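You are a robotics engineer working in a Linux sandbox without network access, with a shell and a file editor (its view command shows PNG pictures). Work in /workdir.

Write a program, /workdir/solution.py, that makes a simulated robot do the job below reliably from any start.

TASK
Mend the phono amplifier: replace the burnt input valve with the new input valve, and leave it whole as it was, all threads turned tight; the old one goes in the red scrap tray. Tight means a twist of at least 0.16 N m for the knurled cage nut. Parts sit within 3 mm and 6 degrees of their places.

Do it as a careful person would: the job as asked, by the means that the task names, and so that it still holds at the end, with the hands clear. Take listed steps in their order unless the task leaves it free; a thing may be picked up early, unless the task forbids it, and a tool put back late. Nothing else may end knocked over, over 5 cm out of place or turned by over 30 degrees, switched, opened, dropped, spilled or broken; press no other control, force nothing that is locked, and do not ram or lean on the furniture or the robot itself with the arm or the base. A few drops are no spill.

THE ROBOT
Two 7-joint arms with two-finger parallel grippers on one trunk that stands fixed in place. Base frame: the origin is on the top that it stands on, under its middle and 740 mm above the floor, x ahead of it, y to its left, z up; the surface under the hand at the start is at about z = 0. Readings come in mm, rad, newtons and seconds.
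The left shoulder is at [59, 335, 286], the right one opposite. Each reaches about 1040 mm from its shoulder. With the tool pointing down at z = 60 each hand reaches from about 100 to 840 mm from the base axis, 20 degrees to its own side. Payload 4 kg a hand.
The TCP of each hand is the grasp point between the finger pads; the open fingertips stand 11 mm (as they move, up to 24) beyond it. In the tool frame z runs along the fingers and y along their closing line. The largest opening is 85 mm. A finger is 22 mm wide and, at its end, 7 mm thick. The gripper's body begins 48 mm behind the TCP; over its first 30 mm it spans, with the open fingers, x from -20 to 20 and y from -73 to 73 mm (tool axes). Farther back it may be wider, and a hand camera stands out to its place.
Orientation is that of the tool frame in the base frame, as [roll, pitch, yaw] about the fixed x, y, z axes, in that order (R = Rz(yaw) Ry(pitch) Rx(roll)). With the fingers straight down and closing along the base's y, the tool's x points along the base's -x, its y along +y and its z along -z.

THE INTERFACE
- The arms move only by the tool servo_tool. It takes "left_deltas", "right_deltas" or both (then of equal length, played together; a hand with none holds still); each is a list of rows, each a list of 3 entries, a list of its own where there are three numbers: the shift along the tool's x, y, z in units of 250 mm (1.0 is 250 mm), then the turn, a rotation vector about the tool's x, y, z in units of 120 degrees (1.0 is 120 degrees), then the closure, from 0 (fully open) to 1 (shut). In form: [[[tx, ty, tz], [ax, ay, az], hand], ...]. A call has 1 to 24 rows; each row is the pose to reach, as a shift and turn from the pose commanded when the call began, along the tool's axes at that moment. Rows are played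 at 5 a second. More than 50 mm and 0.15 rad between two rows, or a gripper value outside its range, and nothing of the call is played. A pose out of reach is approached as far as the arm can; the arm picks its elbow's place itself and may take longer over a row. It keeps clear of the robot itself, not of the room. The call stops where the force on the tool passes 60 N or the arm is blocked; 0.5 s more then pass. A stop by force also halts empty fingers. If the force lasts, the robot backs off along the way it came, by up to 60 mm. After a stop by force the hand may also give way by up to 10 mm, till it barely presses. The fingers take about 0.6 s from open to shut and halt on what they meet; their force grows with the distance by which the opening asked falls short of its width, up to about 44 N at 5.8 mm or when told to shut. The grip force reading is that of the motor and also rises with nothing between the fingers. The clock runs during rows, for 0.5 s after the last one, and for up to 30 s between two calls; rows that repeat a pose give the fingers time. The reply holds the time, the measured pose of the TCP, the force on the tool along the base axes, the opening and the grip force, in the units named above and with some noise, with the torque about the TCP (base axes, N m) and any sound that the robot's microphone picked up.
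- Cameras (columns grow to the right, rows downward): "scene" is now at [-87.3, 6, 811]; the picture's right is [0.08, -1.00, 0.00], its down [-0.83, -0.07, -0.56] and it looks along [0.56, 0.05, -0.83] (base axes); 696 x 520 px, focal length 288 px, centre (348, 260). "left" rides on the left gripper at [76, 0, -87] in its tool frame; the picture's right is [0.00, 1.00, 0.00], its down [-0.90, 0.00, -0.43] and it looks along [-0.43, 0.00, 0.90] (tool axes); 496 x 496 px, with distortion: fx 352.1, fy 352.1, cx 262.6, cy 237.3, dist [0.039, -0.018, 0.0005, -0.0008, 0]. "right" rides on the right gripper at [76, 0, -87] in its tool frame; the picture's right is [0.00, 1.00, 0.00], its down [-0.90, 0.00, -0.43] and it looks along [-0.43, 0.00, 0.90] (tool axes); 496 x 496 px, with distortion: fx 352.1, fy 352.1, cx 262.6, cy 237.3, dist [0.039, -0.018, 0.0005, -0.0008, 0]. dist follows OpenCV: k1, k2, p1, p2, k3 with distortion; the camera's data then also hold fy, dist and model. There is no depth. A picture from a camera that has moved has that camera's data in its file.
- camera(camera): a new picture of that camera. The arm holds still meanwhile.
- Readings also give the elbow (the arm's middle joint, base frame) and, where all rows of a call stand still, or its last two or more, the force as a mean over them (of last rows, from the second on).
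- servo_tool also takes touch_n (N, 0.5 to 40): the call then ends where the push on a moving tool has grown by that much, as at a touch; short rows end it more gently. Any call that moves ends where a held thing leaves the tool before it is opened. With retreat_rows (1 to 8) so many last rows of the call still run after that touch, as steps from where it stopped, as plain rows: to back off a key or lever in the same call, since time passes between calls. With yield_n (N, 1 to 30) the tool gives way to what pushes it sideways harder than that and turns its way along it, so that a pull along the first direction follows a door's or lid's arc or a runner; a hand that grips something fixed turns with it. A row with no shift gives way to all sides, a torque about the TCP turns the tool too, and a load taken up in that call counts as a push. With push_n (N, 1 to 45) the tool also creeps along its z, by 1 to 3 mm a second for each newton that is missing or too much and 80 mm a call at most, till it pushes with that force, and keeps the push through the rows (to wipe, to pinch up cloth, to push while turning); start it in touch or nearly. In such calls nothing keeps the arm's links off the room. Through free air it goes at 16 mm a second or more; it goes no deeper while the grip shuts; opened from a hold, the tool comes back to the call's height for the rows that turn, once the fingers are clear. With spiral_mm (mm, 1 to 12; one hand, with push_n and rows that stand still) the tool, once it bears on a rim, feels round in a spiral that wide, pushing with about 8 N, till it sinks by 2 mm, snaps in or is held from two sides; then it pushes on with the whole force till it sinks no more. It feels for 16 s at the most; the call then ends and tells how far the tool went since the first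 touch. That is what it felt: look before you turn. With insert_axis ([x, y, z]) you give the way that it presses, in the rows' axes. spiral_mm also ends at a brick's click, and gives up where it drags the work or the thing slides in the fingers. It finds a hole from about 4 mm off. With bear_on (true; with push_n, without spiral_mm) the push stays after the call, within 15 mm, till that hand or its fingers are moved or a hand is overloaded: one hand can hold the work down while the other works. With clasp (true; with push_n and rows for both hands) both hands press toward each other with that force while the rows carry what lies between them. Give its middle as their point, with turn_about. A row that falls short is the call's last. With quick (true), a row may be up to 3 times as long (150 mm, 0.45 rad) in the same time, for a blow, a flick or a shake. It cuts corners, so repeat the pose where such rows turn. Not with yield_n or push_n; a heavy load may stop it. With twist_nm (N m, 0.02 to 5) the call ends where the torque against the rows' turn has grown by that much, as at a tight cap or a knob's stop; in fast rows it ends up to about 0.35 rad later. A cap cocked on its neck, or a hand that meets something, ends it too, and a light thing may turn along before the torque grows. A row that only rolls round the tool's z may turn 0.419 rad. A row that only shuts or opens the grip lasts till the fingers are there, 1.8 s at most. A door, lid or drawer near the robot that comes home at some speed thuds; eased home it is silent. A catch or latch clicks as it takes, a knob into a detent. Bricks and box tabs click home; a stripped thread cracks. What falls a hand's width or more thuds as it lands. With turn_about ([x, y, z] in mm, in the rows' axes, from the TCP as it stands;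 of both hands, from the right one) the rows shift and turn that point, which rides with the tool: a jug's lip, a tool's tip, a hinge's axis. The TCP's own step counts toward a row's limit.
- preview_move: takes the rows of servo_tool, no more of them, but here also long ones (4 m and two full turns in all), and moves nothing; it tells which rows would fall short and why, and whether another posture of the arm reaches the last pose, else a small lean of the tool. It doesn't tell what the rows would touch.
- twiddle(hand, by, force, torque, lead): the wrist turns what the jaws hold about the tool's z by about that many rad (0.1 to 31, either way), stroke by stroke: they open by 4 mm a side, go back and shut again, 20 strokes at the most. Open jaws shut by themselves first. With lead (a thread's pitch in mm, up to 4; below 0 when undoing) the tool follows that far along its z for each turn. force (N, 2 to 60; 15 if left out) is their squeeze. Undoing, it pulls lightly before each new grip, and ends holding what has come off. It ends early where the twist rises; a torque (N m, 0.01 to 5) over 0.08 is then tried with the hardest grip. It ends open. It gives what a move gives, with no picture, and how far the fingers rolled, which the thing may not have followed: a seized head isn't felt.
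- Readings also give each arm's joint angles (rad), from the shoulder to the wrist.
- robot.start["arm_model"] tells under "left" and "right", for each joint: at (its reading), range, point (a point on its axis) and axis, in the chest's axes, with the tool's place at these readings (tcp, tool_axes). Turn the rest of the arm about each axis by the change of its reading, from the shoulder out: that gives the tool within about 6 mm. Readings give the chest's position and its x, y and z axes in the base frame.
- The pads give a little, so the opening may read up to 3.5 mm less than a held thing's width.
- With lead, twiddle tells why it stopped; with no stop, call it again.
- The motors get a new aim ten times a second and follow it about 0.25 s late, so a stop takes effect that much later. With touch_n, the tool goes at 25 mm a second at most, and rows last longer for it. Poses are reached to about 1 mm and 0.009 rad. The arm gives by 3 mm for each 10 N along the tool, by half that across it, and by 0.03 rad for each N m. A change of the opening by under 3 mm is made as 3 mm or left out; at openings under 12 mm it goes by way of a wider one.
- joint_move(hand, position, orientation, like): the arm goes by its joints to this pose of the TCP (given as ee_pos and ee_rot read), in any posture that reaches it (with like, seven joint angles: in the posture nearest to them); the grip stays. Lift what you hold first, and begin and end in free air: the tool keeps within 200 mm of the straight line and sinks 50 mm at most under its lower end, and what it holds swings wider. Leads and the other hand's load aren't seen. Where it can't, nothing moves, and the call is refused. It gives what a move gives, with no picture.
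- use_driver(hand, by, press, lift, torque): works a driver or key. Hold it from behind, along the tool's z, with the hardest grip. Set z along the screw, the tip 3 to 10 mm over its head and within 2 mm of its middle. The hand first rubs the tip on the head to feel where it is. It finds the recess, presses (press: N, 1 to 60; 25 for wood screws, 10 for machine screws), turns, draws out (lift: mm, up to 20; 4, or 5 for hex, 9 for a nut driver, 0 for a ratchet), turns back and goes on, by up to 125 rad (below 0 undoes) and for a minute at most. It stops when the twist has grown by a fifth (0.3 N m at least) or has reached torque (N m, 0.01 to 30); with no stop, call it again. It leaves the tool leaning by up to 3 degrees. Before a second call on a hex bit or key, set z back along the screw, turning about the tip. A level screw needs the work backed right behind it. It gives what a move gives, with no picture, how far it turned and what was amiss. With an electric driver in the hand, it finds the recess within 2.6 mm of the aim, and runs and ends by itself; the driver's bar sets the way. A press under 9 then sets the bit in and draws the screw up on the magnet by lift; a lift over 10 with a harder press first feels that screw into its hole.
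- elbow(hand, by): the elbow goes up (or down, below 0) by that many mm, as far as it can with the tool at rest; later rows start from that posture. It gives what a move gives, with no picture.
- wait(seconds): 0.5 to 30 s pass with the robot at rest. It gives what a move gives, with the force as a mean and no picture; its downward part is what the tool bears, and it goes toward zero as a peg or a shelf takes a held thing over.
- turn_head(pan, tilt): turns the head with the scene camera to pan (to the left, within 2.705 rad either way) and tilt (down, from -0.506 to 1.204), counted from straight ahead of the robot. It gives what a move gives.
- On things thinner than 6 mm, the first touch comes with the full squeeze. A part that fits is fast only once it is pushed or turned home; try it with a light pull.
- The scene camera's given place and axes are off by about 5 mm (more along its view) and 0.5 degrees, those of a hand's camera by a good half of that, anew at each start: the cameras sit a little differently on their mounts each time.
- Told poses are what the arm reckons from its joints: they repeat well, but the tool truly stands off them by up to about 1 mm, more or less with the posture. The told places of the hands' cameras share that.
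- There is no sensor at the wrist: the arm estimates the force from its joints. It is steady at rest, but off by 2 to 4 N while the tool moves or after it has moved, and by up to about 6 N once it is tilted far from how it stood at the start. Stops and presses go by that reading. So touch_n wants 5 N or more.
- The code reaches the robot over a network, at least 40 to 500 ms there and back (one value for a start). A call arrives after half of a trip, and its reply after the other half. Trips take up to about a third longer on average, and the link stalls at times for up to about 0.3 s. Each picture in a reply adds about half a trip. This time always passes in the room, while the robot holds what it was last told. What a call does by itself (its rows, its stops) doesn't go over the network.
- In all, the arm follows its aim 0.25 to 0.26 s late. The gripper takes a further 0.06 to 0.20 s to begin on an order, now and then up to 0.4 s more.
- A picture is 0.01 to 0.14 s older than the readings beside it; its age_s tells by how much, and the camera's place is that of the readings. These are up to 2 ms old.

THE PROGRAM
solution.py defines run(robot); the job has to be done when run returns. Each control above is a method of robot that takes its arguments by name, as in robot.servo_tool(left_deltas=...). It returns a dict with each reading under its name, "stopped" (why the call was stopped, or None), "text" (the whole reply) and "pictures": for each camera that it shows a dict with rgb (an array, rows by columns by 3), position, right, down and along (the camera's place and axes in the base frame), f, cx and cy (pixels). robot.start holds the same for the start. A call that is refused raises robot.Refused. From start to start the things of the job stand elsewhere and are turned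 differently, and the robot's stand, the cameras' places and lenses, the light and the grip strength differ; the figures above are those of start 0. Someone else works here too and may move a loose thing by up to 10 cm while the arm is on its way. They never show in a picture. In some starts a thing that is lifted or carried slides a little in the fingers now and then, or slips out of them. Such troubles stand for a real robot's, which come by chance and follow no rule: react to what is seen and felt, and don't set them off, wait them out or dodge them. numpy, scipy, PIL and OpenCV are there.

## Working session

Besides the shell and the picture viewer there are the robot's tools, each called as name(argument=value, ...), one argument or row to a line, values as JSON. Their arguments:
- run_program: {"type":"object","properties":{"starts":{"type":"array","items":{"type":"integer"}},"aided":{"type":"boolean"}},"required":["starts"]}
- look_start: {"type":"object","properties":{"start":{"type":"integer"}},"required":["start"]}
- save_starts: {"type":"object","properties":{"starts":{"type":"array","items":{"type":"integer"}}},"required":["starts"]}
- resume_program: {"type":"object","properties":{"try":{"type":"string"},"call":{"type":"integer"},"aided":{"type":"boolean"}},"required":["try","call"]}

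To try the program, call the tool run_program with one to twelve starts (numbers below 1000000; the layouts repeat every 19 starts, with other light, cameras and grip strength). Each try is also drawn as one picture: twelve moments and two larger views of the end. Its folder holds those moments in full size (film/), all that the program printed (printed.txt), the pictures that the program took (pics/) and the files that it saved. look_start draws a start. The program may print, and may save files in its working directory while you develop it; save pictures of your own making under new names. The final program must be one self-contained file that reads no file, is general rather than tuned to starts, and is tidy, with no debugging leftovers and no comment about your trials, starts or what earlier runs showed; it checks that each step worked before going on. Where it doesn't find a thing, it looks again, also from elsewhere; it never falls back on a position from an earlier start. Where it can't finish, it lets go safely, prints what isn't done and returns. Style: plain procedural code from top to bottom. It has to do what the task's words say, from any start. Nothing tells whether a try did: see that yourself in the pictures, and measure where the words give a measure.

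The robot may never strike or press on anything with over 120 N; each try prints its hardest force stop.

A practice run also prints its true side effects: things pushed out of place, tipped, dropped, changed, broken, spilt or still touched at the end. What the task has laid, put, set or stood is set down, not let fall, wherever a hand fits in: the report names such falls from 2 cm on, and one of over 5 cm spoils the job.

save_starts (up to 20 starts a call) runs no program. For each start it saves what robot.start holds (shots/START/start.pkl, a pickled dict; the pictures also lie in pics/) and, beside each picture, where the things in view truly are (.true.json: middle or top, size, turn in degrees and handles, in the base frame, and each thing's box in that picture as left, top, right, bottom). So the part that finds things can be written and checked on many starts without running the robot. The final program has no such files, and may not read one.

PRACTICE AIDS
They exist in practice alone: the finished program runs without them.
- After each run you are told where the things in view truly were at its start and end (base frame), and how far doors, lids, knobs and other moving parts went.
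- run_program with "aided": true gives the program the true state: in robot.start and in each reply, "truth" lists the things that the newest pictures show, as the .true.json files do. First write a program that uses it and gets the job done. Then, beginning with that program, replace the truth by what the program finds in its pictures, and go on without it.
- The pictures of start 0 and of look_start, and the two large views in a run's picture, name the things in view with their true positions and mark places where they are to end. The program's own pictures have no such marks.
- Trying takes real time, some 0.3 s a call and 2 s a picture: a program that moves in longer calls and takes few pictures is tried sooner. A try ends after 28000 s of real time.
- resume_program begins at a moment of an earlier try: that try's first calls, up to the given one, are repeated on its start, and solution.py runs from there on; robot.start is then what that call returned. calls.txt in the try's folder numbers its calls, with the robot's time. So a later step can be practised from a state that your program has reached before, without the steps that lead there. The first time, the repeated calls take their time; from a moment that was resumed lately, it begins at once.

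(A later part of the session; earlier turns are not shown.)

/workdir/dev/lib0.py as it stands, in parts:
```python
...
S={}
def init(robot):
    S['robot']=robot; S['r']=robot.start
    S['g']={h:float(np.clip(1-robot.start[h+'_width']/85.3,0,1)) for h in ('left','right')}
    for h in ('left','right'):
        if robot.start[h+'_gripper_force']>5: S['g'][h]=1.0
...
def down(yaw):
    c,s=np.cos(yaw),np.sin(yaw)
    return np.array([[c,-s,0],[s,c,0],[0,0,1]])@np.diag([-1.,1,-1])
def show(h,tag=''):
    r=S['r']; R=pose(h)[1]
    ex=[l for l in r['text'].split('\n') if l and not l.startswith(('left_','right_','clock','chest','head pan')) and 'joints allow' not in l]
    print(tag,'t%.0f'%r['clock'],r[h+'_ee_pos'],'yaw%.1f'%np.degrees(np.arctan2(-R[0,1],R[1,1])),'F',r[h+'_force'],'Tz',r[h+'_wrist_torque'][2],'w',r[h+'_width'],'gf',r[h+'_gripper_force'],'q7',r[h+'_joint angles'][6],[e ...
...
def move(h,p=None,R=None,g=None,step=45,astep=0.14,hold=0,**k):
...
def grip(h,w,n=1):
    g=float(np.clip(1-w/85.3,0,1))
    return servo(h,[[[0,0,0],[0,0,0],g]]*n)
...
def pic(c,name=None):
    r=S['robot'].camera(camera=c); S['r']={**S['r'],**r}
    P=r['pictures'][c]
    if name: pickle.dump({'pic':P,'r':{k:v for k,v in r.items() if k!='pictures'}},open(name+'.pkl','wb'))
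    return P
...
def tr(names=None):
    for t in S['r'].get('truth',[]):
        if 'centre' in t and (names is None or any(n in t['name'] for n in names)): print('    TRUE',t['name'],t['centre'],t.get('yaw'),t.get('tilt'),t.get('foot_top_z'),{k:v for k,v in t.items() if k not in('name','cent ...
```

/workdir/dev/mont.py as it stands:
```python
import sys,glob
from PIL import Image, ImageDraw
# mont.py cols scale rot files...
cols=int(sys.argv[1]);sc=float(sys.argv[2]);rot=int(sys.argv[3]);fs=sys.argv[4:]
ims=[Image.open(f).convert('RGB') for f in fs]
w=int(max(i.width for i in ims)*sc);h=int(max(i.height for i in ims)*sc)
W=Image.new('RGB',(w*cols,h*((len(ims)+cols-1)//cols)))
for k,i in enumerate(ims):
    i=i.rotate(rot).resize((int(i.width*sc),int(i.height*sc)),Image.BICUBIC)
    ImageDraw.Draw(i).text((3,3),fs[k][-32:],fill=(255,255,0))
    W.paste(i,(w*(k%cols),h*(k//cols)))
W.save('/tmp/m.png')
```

resume_program(
  try="runs/005_start0",
  call=57,
  aided=true,
)

```text
start 0: the program ran to its end; ended at 701 s after 116 calls; force stops 0; side effects: ph old is still touched; picture: runs/006_start0/film.png
truly, at the start (base frame, mm): phono amplifier chassis middle [448.0, -60.0, 74.0], turned 63.0 degrees; valve retainer bar middle [468.0, -70.0, 119.0], turned 63.0 degrees; valve cage middle [468.0, -70.0, 93.0], turned 63.0 degrees; output valve middle [468.0, -70.0, 87.0], turned 63.0 degrees; output valve middle [491.0, -26.0, 87.0], turned 63.0 degrees; new input valve middle [574.0, 61.0, 21.0], turned 63.0 degrees; valve shield middle [445.0, -115.0, 85.0], turned 63.0 degrees; knurled cage nut middle [427.0, -148.0, 134.0], turned 63.0 degrees; knurled cage nut middle [508.0, 8.0, 134.0], turned 63.0 degrees; red scrap tray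 top [606.0, 166.0, 15.0], turned 44.0 degrees; phono amplifier leaflet middle [296.0, 240.0, 133.0], turned 44.0 degrees; scrap tray middle [606.0, 166.0, 25.0], turned 44.0 degrees; beige work board middle [429.0, -25.0, 10.0], turned 44.0 degrees; synth lead plug middle [678.0, 349.0, 7.0], turned 45.0 degrees
truly, at the end (base frame, mm): phono amplifier chassis middle [448.0, -60.0, 74.0], turned 63.0 degrees; valve retainer bar middle [272.0, -121.0, 17.0], turned 132.0 degrees; valve cage middle [234.0, -186.0, 46.0], turned 135.0 degrees; output valve middle [468.0, -70.0, 87.0], turned 63.0 degrees; output valve middle [491.0, -26.0, 87.0], turned 63.0 degrees; new input valve middle [574.0, 61.0, 21.0], turned 63.0 degrees; valve shield middle [203.0, -234.0, 43.0], turned 63.0 degrees; knurled cage nut middle [278.0, -327.0, 17.0], turned 138.0 degrees; knurled cage nut middle [254.0, -288.0, 17.0], turned -136.0 degrees; burnt input valve middle [445.0, -115.0, 153.0], turned 63.0 degrees; red scrap tray top [606.0, 166.0, 15.0], turned 44.0 degrees; beige work board middle [429.0, -25.0, 10.0], turned 44.0 degrees; scrap tray middle [606.0, 166.0, 25.0], turned 44.0 degrees; phono amplifier leaflet middle [296.0, 240.0, 133.0], turned 44.0 degrees
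 -184.5, 87.5] yaw134.3 F [0.2, 1.6, 0.1] Tz 0.0 w 54.0 gf 43.3 q7 2.965 ["stopped in row 6 (right hand): the force on the tool changed by as much as was asked; the commanded pose now lies on the row's line, as far along as the tool got"]
    TRUE valve cage [236.0, -184.0, 46.0] 135.0 0 [11.0, 80.0] {}
    TRUE knurled cage nut [278.0, -327.0, 17.0] 138.0 0 [11.0, 23.0] {}
    TRUE knurled cage nut [254.0, -288.0, 17.0] -136.0 0 [11.0, 23.0] {}
bar t610 [467.6, -69.5, 134.8] yaw62.3 F [-2.0, 0.3, -0.1] Tz -0.01 w 25.9 gf 21.2 q7 2.672 
up t613 [468.0, -70.1, 180.6] yaw62.4 F [-0.2, 0.1, 0.5] Tz -0.23 w 25.9 gf 21.1 q7 2.702 
    TRUE valve retainer bar [468.0, -71.0, 165.0] 63.0 1 [158.0, 171.0] {}
    TRUE valve shield [445.0, -115.0, 85.0] 63.0 0 [53.0, 117.0] {}
set t621 [270.7, -120.5, 58.6] yaw132.8 F [0.0, 2.6, 1.5] Tz 0.03 w 25.9 gf 21.3 q7 3.06 ["stopped in row 7 (right hand): the force on the tool changed by as much as was asked; the commanded pose now lies on the row's line, as far along as the tool got"]
    TRUE valve retainer bar [272.0, -121.0, 17.0] 132.0 0 [11.0, 23.0] {}
shield t639 [444.5, -114.5, 119.6] yaw62.4 F [-1.7, 1.4, 1.0] Tz -0.08 w 29.7 gf 15.9 q7 2.623 
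up t642 [444.3, -114.9, 200.5] yaw62.4 F [-0.3, 1.6, 0.7] Tz -0.06 w 29.7 gf 21.9 q7 2.676 ['heard: pop']
    TRUE valve shield [444.0, -115.0, 166.0] 63.0 0 [134.0, 198.0] {}
    TRUE burnt input valve [445.0, -115.0, 81.0] 63.0 0 [55.0, 107.0] {}
set t672 [204.8, -231.7, 114.5] yaw62.5 F [-1.0, 2.1, 1.9] Tz 0.01 w 29.7 gf 20.9 q7 2.562 ['right hand out of reach, approached as far as the arm can: row 3 (row 3: joint 4 at its end (1 is at the shoulder); short by 4.0 mm and 0.0 rad)']
    TRUE valve shield [203.0, -234.0, 43.0] 63.0 0 [11.0, 75.0] {}
valve t688 [444.6, -114.4, 111.6] yaw62.9 F [-1.7, 1.2, 1.8] Tz 0.04 w 20.5 gf 21.6 q7 2.836 
pull t690 [444.6, -114.4, 111.6] yaw62.9 F [-0.9, 1.9, -3.4] Tz 0.05 w 20.5 gf 21.0 q7 2.836 
pull t693 [444.9, -114.6, 118.2] yaw62.9 F [-3.2, 0.7, 3.5] Tz 0.0 w 20.5 gf 21.0 q7 2.848 ['heard: pop']
pull t694 [444.7, -114.9, 118.5] yaw62.9 F [-1.1, 3.8, 1.8] Tz -0.04 w 20.5 gf 20.4 q7 2.847 
pull t696 [444.8, -115.3, 122.6] yaw62.9 F [-1.1, 1.1, 1.4] Tz -0.16 w 20.5 gf 20.7 q7 2.85 
pull t697 [444.9, -114.3, 126.6] yaw62.9 F [-1.5, 2.2, 0.9] Tz -0.19 w 20.5 gf 20.8 q7 2.854 
up t700 [444.7, -114.6, 184.2] yaw62.9 F [-1.8, 0.9, 0.8] Tz -0.09 w 20.5 gf 20.3 q7 2.922 
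    TRUE burnt input valve [445.0, -115.0, 153.0] 63.0 1 [127.0, 180.0] {}
```

```bash
cd /workdir; head -22 runs/006_start0/printed.txt | cut -c1-220; ls runs/006_start0/pics/*right.png | wc -l;  python3 dev/mont.py 4 1 180 $(ls runs/006_start0/pics/*right.png | tail -24 | head -16)
```

```text
set t294 [278.3, -326.6, 51.2] yaw70.0 F [-0.9, 0.9, 0.4] Tz 0.11 w 21.9 gf 27.4 q7 2.751 ['right hand out of reach, approached as far as the arm can: row 7 (row 7: joint 4 at its end (1 is at the shoulder); short by 3.0
tw t382 [508.0, 8.8, 156.8] yaw52.8 F [-0.6, 2.4, -0.7] Tz -0.07 w 35.6 gf 0.0 q7 2.871 ['fingers rolled: -12.409', 'strokes: 6']
tw t450 [508.0, 8.4, 159.3] yaw53.0 F [-1.9, 2.6, 0.2] Tz -0.06 w 35.6 gf 0.1 q7 2.927 ['fingers rolled: -12.566', 'strokes: 5']
tw t517 [508.1, 8.0, 162.0] yaw43.0 F [-0.4, 0.2, 2.0] Tz 0.01 w 35.6 gf 0.0 q7 2.793 ['fingers rolled: -12.392', 'strokes: 5']
tw t536 [507.8, 7.2, 167.6] yaw42.9 F [-1.4, 0.0, 0.1] Tz -0.04 w 24.0 gf 42.9 q7 2.794 ['fingers rolled: -3.142', 'strokes: 2', 'stopped: it has come off its thread and is still held']
set t563 [253.9, -288.7, 73.5] yaw42.9 F [-0.3, 0.9, 1.7] Tz 0.01 w 24.0 gf 43.4 q7 2.224 ['right hand out of reach, approached as far as the arm can: row 3 (row 3: joint 4 at its end (1 is at the shoulder); short by 4.0
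    TRUE valve cage [468.0, -71.0, 94.0] 63.0 0 [59.0, 128.0] {}
    TRUE knurled cage nut [254.0, -288.0, 17.0] -136.0 0 [11.0, 23.0] {}
cage t580 [468.2, -70.6, 135.1] yaw62.4 F [-0.9, 0.6, 0.4] Tz 0.0 w 54.0 gf 43.3 q7 2.826 
up t584 [467.4, -70.3, 215.7] yaw62.3 F [-0.8, 2.0, -1.5] Tz -0.22 w 54.0 gf 42.6 q7 2.904 
    TRUE valve retainer bar [468.0, -71.0, 119.0] 63.0 0 [113.0, 125.0] {}
    TRUE valve cage [468.0, -71.0, 174.0] 63.0 1 [139.0, 209.0] {}
    TRUE knurled cage nut [254.0, -288.0, 17.0] -136.0 0 [11.0, 23.0] {}
set t591 [235.3, -184.5, 87.5] yaw134.3 F [0.2, 1.6, 0.1] Tz 0.0 w 54.0 gf 43.3 q7 2.965 ["stopped in row 6 (right hand): the force on the tool changed by as much as was asked; the commanded pose now lies on the row's li
    TRUE valve cage [236.0, -184.0, 46.0] 135.0 0 [11.0, 80.0] {}
    TRUE knurled cage nut [278.0, -327.0, 17.0] 138.0 0 [11.0, 23.0] {}
    TRUE knurled cage nut [254.0, -288.0, 17.0] -136.0 0 [11.0, 23.0] {}
bar t610 [467.6, -69.5, 134.8] yaw62.3 F [-2.0, 0.3, -0.1] Tz -0.01 w 25.9 gf 21.2 q7 2.672 
up t613 [468.0, -70.1, 180.6] yaw62.4 F [-0.2, 0.1, 0.5] Tz -0.23 w 25.9 gf 21.1 q7 2.702 
    TRUE valve retainer bar [468.0, -71.0, 165.0] 63.0 1 [158.0, 171.0] {}
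    TRUE valve shield [445.0, -115.0, 85.0] 63.0 0 [53.0, 117.0] {}
set t621 [270.7, -120.5, 58.6] yaw132.8 F [0.0, 2.6, 1.5] Tz 0.03 w 25.9 gf 21.3 q7 3.06 ["stopped in row 7 (right hand): the force on the tool changed by as much as was asked; the commanded pose now lies on the row's li
25
```

View /tmp/m.png

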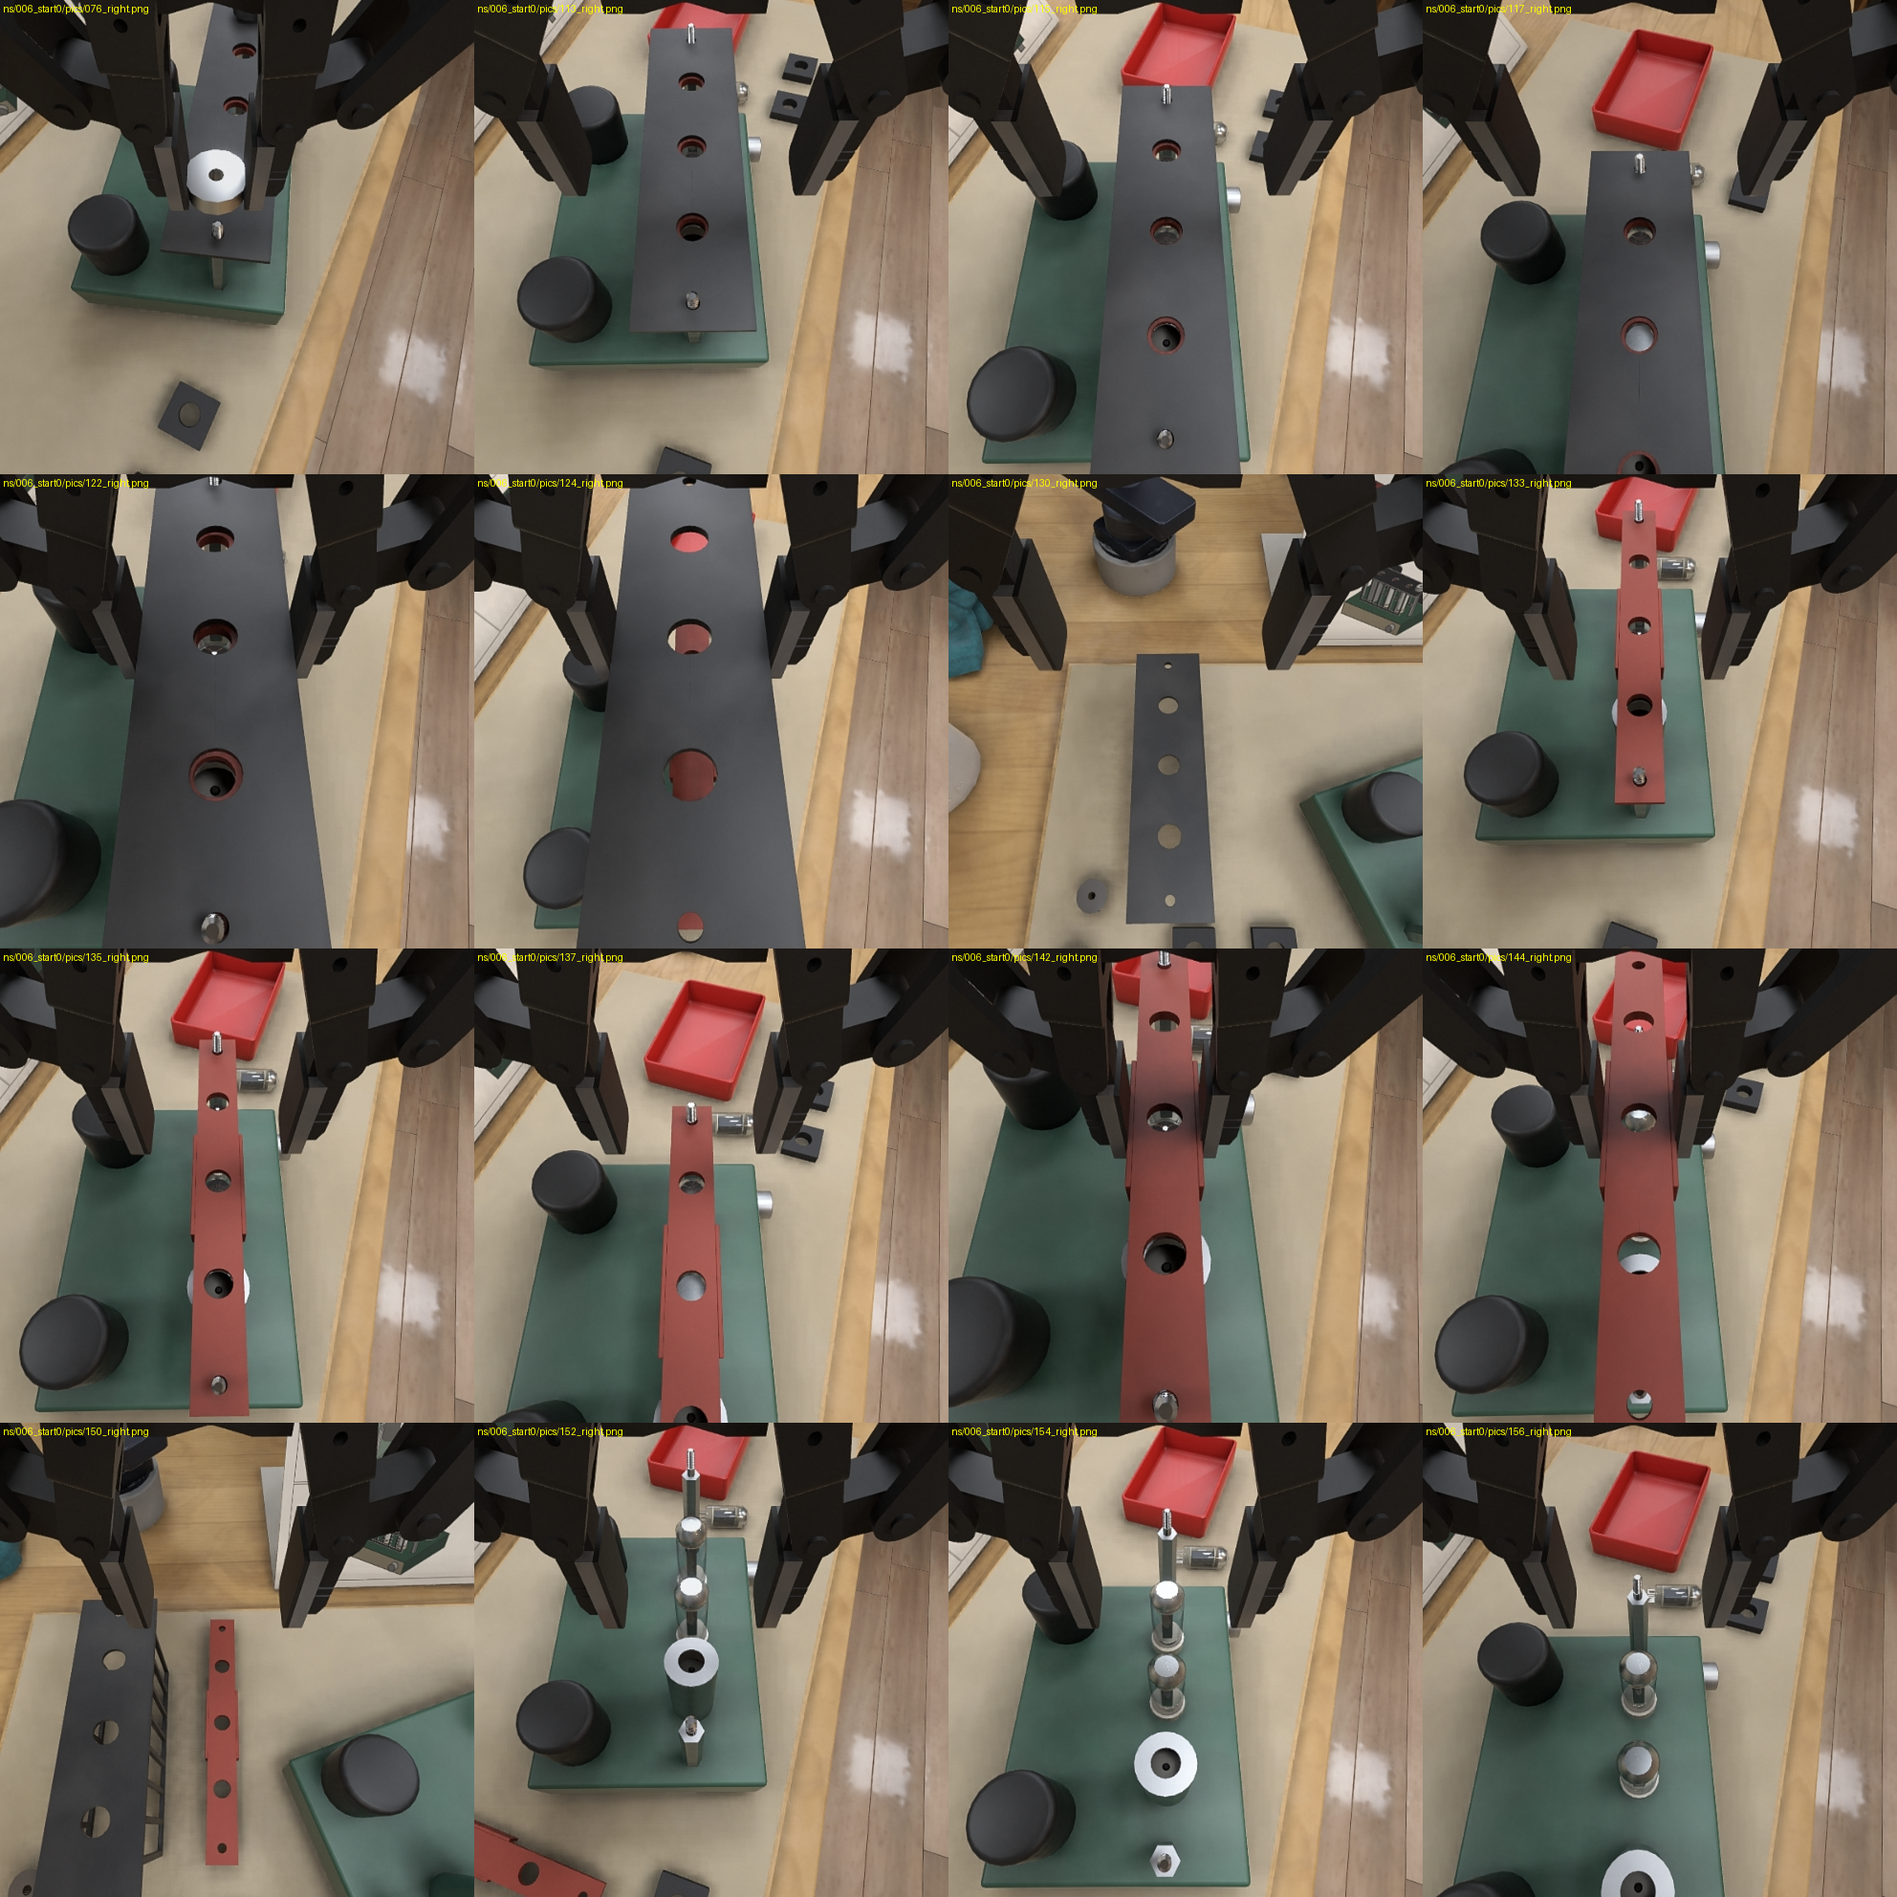

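```bash
cd /workdir; python3 dev/mont.py 4 1 180 $(ls runs/006_start0/pics/*right.png | tail -8)
```

```text
(no output)
```

View /tmp/m.png

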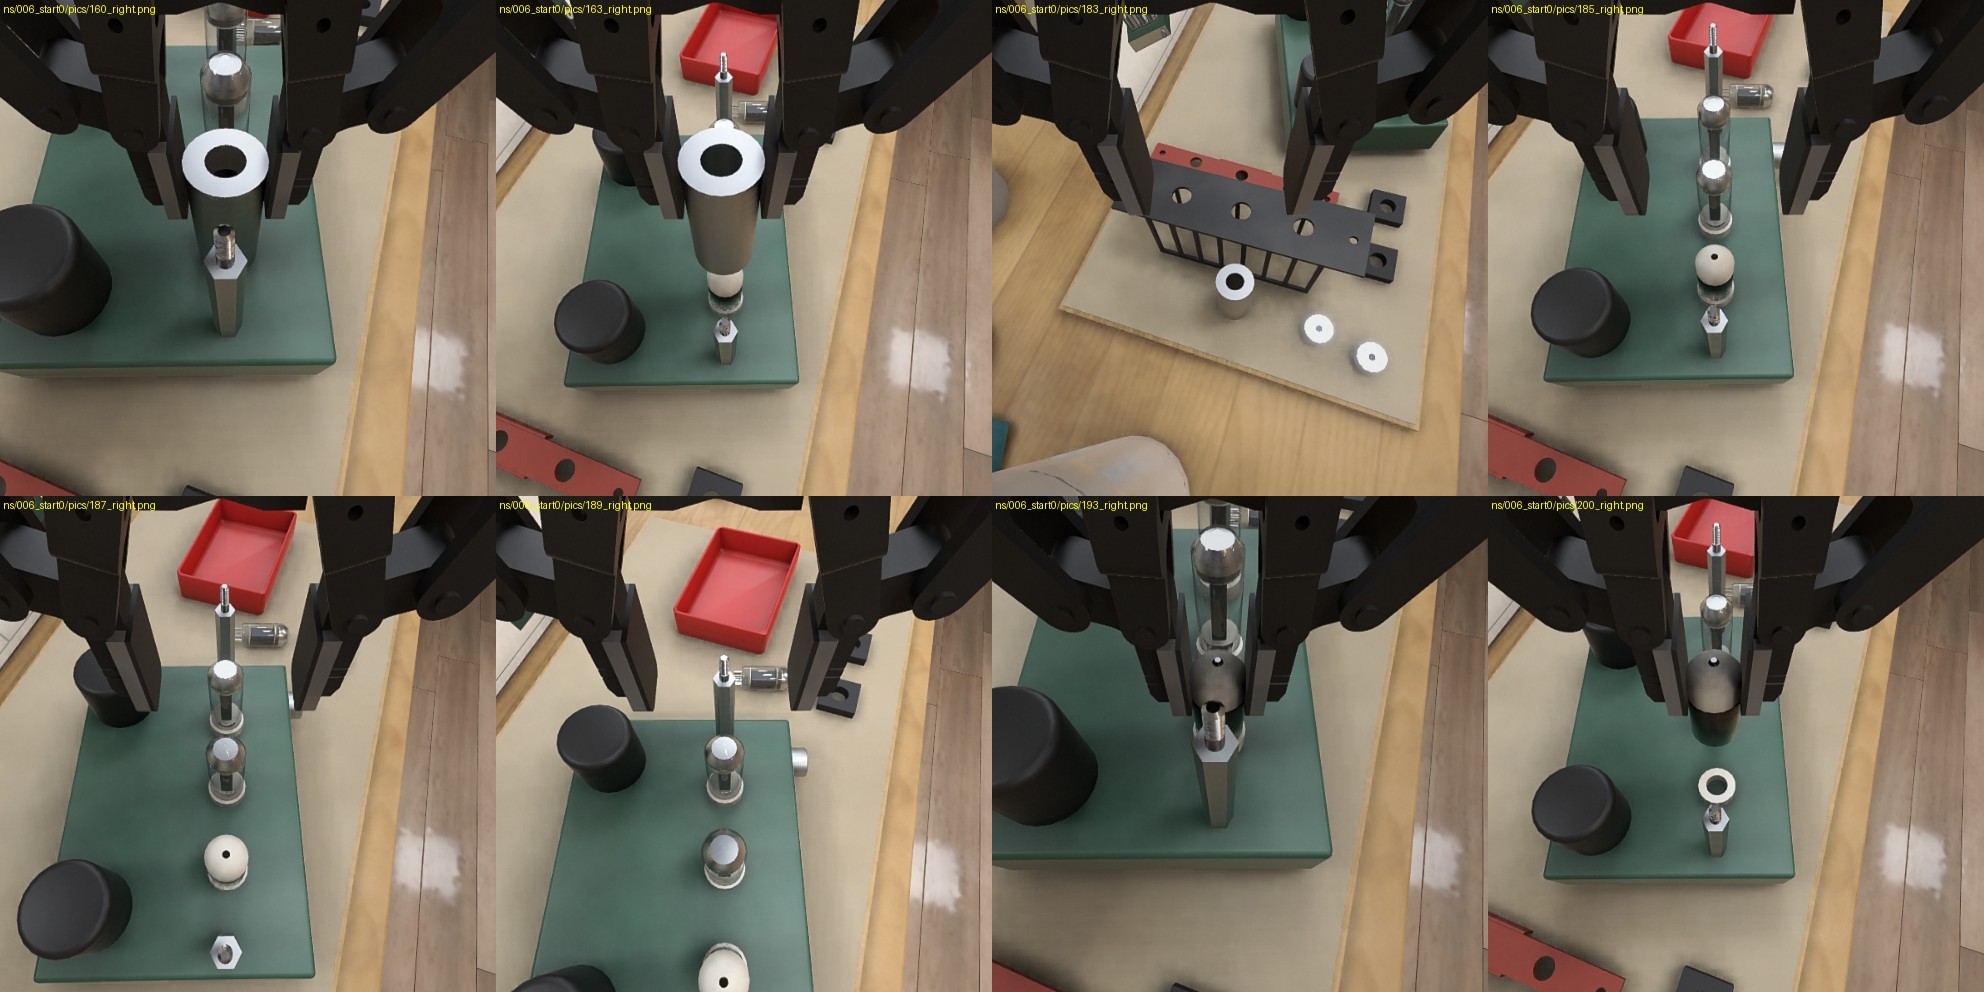

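```bash
cd /workdir/dev; cat > e1.py <<'E'
def B(u,v,z): 
    a=np.radians(44); return np.array([429+u*np.cos(a)-v*np.sin(a),-25+u*np.sin(a)+v*np.cos(a),z])
def A(u,v,z):
    a=np.radians(62.6); return np.array([467.7+u*np.cos(a)-v*np.sin(a),-70.2+u*np.sin(a)+v*np.cos(a),z])
def go(h,p,R=None):
    move(h,p,R); move(h,p,R)
def run(robot):
    init(robot); S['g']['right']=0.8
    h='right'; Ra=down(np.radians(62.6))
    for yaw,off in ((62.6,0),(25,0),(62.6,1.5),(62.6,3)):
        R=down(np.radians(yaw))
        go(h,A(-50,off,185),R); go(h,A(-50,off,128),R)
        move(h,A(-50,off,100),R,step=1.5,touch_n=6); show(h,'touch %s %s'%(yaw,off))
        S['r']=robot.servo_tool(right_deltas=[[[0,0,0],[0,0,0],0.8]]*10,push_n=20); show(h,'push'); pic(h); tr(['burnt'])
        move(h,A(-50,off,130),R,step=2); show(h,'out')
    go(h,A(-50,0,200),Ra)
    p=B(140,110,0)
    go(h,p+[0,0,200],down(np.radians(0))); go(h,p+[0,0,80])
    move(h,p+[0,0,55],step=1.5,touch_n=5); show(h,'set'); grip(h,40); move(h,p+[0,0,150]); pic(h); tr(['burnt'])
    S['r']=robot.wait(seconds=5); pic(h); tr(['burnt'])
    move(h,p+[0,0,220]); grip(h,85)
    for yaw in (-27,-117):
        R=down(np.radians(yaw)); move(h,np.array([574,61,220]),R); move(h,np.array([574,61,160])+R[:,0]*-30,R); pic(h)
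E
cat lib0.py e1.py > ../solution.py
```

```text
(no output)
```

resume_program(
  try="runs/006_start0",
  call=173,
  aided=true,
)

```text
start 0: the program ran to its end; ended at 798 s after 52 calls; force stops 0; side effects: none; picture: runs/007_start0/film.png
truly, at the start (base frame, mm): phono amplifier chassis middle [448.0, -60.0, 74.0], turned 63.0 degrees; valve retainer bar middle [468.0, -70.0, 119.0], turned 63.0 degrees; valve cage middle [468.0, -70.0, 93.0], turned 63.0 degrees; output valve middle [468.0, -70.0, 87.0], turned 63.0 degrees; output valve middle [491.0, -26.0, 87.0], turned 63.0 degrees; new input valve middle [574.0, 61.0, 21.0], turned 63.0 degrees; valve shield middle [445.0, -115.0, 85.0], turned 63.0 degrees; knurled cage nut middle [427.0, -148.0, 134.0], turned 63.0 degrees; knurled cage nut middle [508.0, 8.0, 134.0], turned 63.0 degrees; red scrap tray top [606.0, 166.0, 15.0], turned 44.0 degrees; phono amplifier leaflet middle [296.0, 240.0, 133.0], turned 44.0 degrees; scrap tray middle [606.0, 166.0, 25.0], turned 44.0 degrees; beige work board middle [429.0, -25.0, 10.0], turned 44.0 degrees; synth lead plug middle [678.0, 349.0, 7.0], turned 45.0 degrees
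truly, at the end (base frame, mm): phono amplifier chassis middle [448.0, -60.0, 74.0], turned 63.0 degrees; valve retainer bar middle [272.0, -121.0, 17.0], turned 132.0 degrees; valve cage middle [234.0, -186.0, 46.0], turned 135.0 degrees; output valve middle [468.0, -70.0, 87.0], turned 63.0 degrees; output valve middle [491.0, -26.0, 87.0], turned 63.0 degrees; new input valve middle [574.0, 61.0, 21.0], turned 63.0 degrees; valve shield middle [203.0, -234.0, 43.0], turned 63.0 degrees; knurled cage nut middle [278.0, -327.0, 17.0], turned 138.0 degrees; knurled cage nut middle [254.0, -288.0, 17.0], turned -136.0 degrees; burnt input valve middle [453.0, 153.0, 37.0], turned -2.0 degrees; red scrap tray top [606.0, 166.0, 15.0], turned 44.0 degrees; scrap tray middle [606.0, 166.0, 25.0], turned 44.0 degrees; beige work board middle [429.0, -25.0, 10.0], turned 44.0 degrees; phono amplifier leaflet middle [296.0, 240.0, 133.0], turned 44.0 degrees; synth lead plug middle [678.0, 349.0, 7.0], turned 45.0 degrees; synth lead plug middle [673.0, 408.0, 7.0], turned 45.0 degrees
] Tz 0.06 w 20.5 gf 20.8 q7 2.838 ["stopped in row 12 (right hand): the force on the tool changed by as much as was asked; the commanded pose now lies on the row's line, as far along as the tool got"]
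push t712 [445.3, -113.5, 111.2] yaw62.5 F [-3.1, -0.3, 20.0] Tz 0.0 w 20.5 gf 20.7 q7 2.834 ['heard: snap']
    TRUE burnt input valve [445.0, -114.0, 81.0] 62.0 2 [54.0, 108.0] {}
out t716 [444.5, -115.4, 121.7] yaw62.4 F [-0.2, 2.3, -0.1] Tz -0.21 w 20.5 gf 20.6 q7 2.852 ['heard: pop']
touch 25 0 t725 [445.1, -114.6, 117.2] yaw25.2 F [-1.5, 1.1, 4.9] Tz -0.05 w 20.5 gf 21.0 q7 2.281 ["stopped in row 11 (right hand): the force on the tool changed by as much as was asked; the commanded pose now lies on the row's line, as far along as the tool got"]
push t728 [445.1, -114.1, 110.5] yaw25.3 F [-2.6, -1.0, 20.4] Tz 0.01 w 20.5 gf 20.9 q7 2.267 ['heard: snap']
    TRUE burnt input valve [445.0, -115.0, 81.0] 23.0 1 [54.0, 107.0] {}
out t731 [445.0, -115.1, 121.3] yaw24.9 F [-1.6, 1.6, 1.2] Tz -0.13 w 20.5 gf 20.7 q7 2.29 ['heard: pop']
touch 62.6 1.5 t740 [443.3, -113.4, 116.5] yaw62.7 F [-0.2, 2.3, 2.4] Tz 0.15 w 20.5 gf 20.3 q7 2.848 ["stopped in row 11 (right hand): the force on the tool changed by as much as was asked; the commanded pose now lies on the row's line, as far along as the tool got"]
push t743 [444.7, -113.0, 116.0] yaw62.7 F [-1.3, -0.6, 21.0] Tz 0.14 w 20.8 gf 21.1 q7 2.848 
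    TRUE burnt input valve [445.0, -113.0, 87.0] 60.0 2 [60.0, 114.0] {}
out t747 [442.1, -114.3, 120.5] yaw62.6 F [-0.4, 1.5, -0.7] Tz -0.08 w 20.5 gf 20.0 q7 2.845 
touch 62.6 3 t755 [442.2, -113.2, 115.9] yaw62.5 F [0.3, 0.9, -0.5] Tz 0.12 w 20.5 gf 20.9 q7 2.841 ["stopped in row 12 (right hand): the force on the tool changed by as much as was asked; the commanded pose now lies on the row's line, as far along as the tool got"]
push t758 [442.8, -112.3, 115.8] yaw62.5 F [-2.2, -1.1, 19.1] Tz 0.13 w 20.5 gf 21.1 q7 2.84 
    TRUE burnt input valve [443.0, -113.0, 87.0] 60.0 1 [61.0, 114.0] {}
out t762 [441.3, -113.9, 120.0] yaw63.0 F [0.5, 0.5, 1.3] Tz -0.04 w 20.5 gf 20.7 q7 2.861 
set t775 [453.2, 152.3, 65.9] yaw0.1 F [-0.7, 2.5, 1.5] Tz 0.05 w 20.5 gf 20.7 q7 1.808 ["stopped in row 14 (right hand): the force on the tool changed by as much as was asked; the commanded pose now lies on the row's line, as far along as the tool got"]
    TRUE burnt input valve [453.0, 153.0, 37.0] -2.0 0 [11.0, 64.0] {}
    TRUE burnt input valve [453.0, 153.0, 37.0] -2.0 0 [11.0, 64.0] {}
```

```bash
cd /workdir; cat runs/007_start0/printed.txt | cut -c1-260;  python3 dev/mont.py 4 1 180 $(ls runs/007_start0/pics/*right.png | tail -8)
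```

```text
touch 62.6 0 t709 [444.3, -114.2, 117.6] yaw62.4 F [-1.6, 0.8, 5.2] Tz 0.06 w 20.5 gf 20.8 q7 2.838 ["stopped in row 12 (right hand): the force on the tool changed by as much as was asked; the commanded pose now lies on the row's line, as far along as the tool
push t712 [445.3, -113.5, 111.2] yaw62.5 F [-3.1, -0.3, 20.0] Tz 0.0 w 20.5 gf 20.7 q7 2.834 ['heard: snap']
    TRUE burnt input valve [445.0, -114.0, 81.0] 62.0 2 [54.0, 108.0] {}
out t716 [444.5, -115.4, 121.7] yaw62.4 F [-0.2, 2.3, -0.1] Tz -0.21 w 20.5 gf 20.6 q7 2.852 ['heard: pop']
touch 25 0 t725 [445.1, -114.6, 117.2] yaw25.2 F [-1.5, 1.1, 4.9] Tz -0.05 w 20.5 gf 21.0 q7 2.281 ["stopped in row 11 (right hand): the force on the tool changed by as much as was asked; the commanded pose now lies on the row's line, as far along as the tool 
push t728 [445.1, -114.1, 110.5] yaw25.3 F [-2.6, -1.0, 20.4] Tz 0.01 w 20.5 gf 20.9 q7 2.267 ['heard: snap']
    TRUE burnt input valve [445.0, -115.0, 81.0] 23.0 1 [54.0, 107.0] {}
out t731 [445.0, -115.1, 121.3] yaw24.9 F [-1.6, 1.6, 1.2] Tz -0.13 w 20.5 gf 20.7 q7 2.29 ['heard: pop']
touch 62.6 1.5 t740 [443.3, -113.4, 116.5] yaw62.7 F [-0.2, 2.3, 2.4] Tz 0.15 w 20.5 gf 20.3 q7 2.848 ["stopped in row 11 (right hand): the force on the tool changed by as much as was asked; the commanded pose now lies on the row's line, as far along as the to
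push t743 [444.7, -113.0, 116.0] yaw62.7 F [-1.3, -0.6, 21.0] Tz 0.14 w 20.8 gf 21.1 q7 2.848 
    TRUE burnt input valve [445.0, -113.0, 87.0] 60.0 2 [60.0, 114.0] {}
out t747 [442.1, -114.3, 120.5] yaw62.6 F [-0.4, 1.5, -0.7] Tz -0.08 w 20.5 gf 20.0 q7 2.845 
touch 62.6 3 t755 [442.2, -113.2, 115.9] yaw62.5 F [0.3, 0.9, -0.5] Tz 0.12 w 20.5 gf 20.9 q7 2.841 ["stopped in row 12 (right hand): the force on the tool changed by as much as was asked; the commanded pose now lies on the row's line, as far along as the tool
push t758 [442.8, -112.3, 115.8] yaw62.5 F [-2.2, -1.1, 19.1] Tz 0.13 w 20.5 gf 21.1 q7 2.84 
    TRUE burnt input valve [443.0, -113.0, 87.0] 60.0 1 [61.0, 114.0] {}
out t762 [441.3, -113.9, 120.0] yaw63.0 F [0.5, 0.5, 1.3] Tz -0.04 w 20.5 gf 20.7 q7 2.861 
set t775 [453.2, 152.3, 65.9] yaw0.1 F [-0.7, 2.5, 1.5] Tz 0.05 w 20.5 gf 20.7 q7 1.808 ["stopped in row 14 (right hand): the force on the tool changed by as much as was asked; the commanded pose now lies on the row's line, as far along as the tool got"]
    TRUE burnt input valve [453.0, 153.0, 37.0] -2.0 0 [11.0, 64.0] {}
    TRUE burnt input valve [453.0, 153.0, 37.0] -2.0 0 [11.0, 64.0] {}
```

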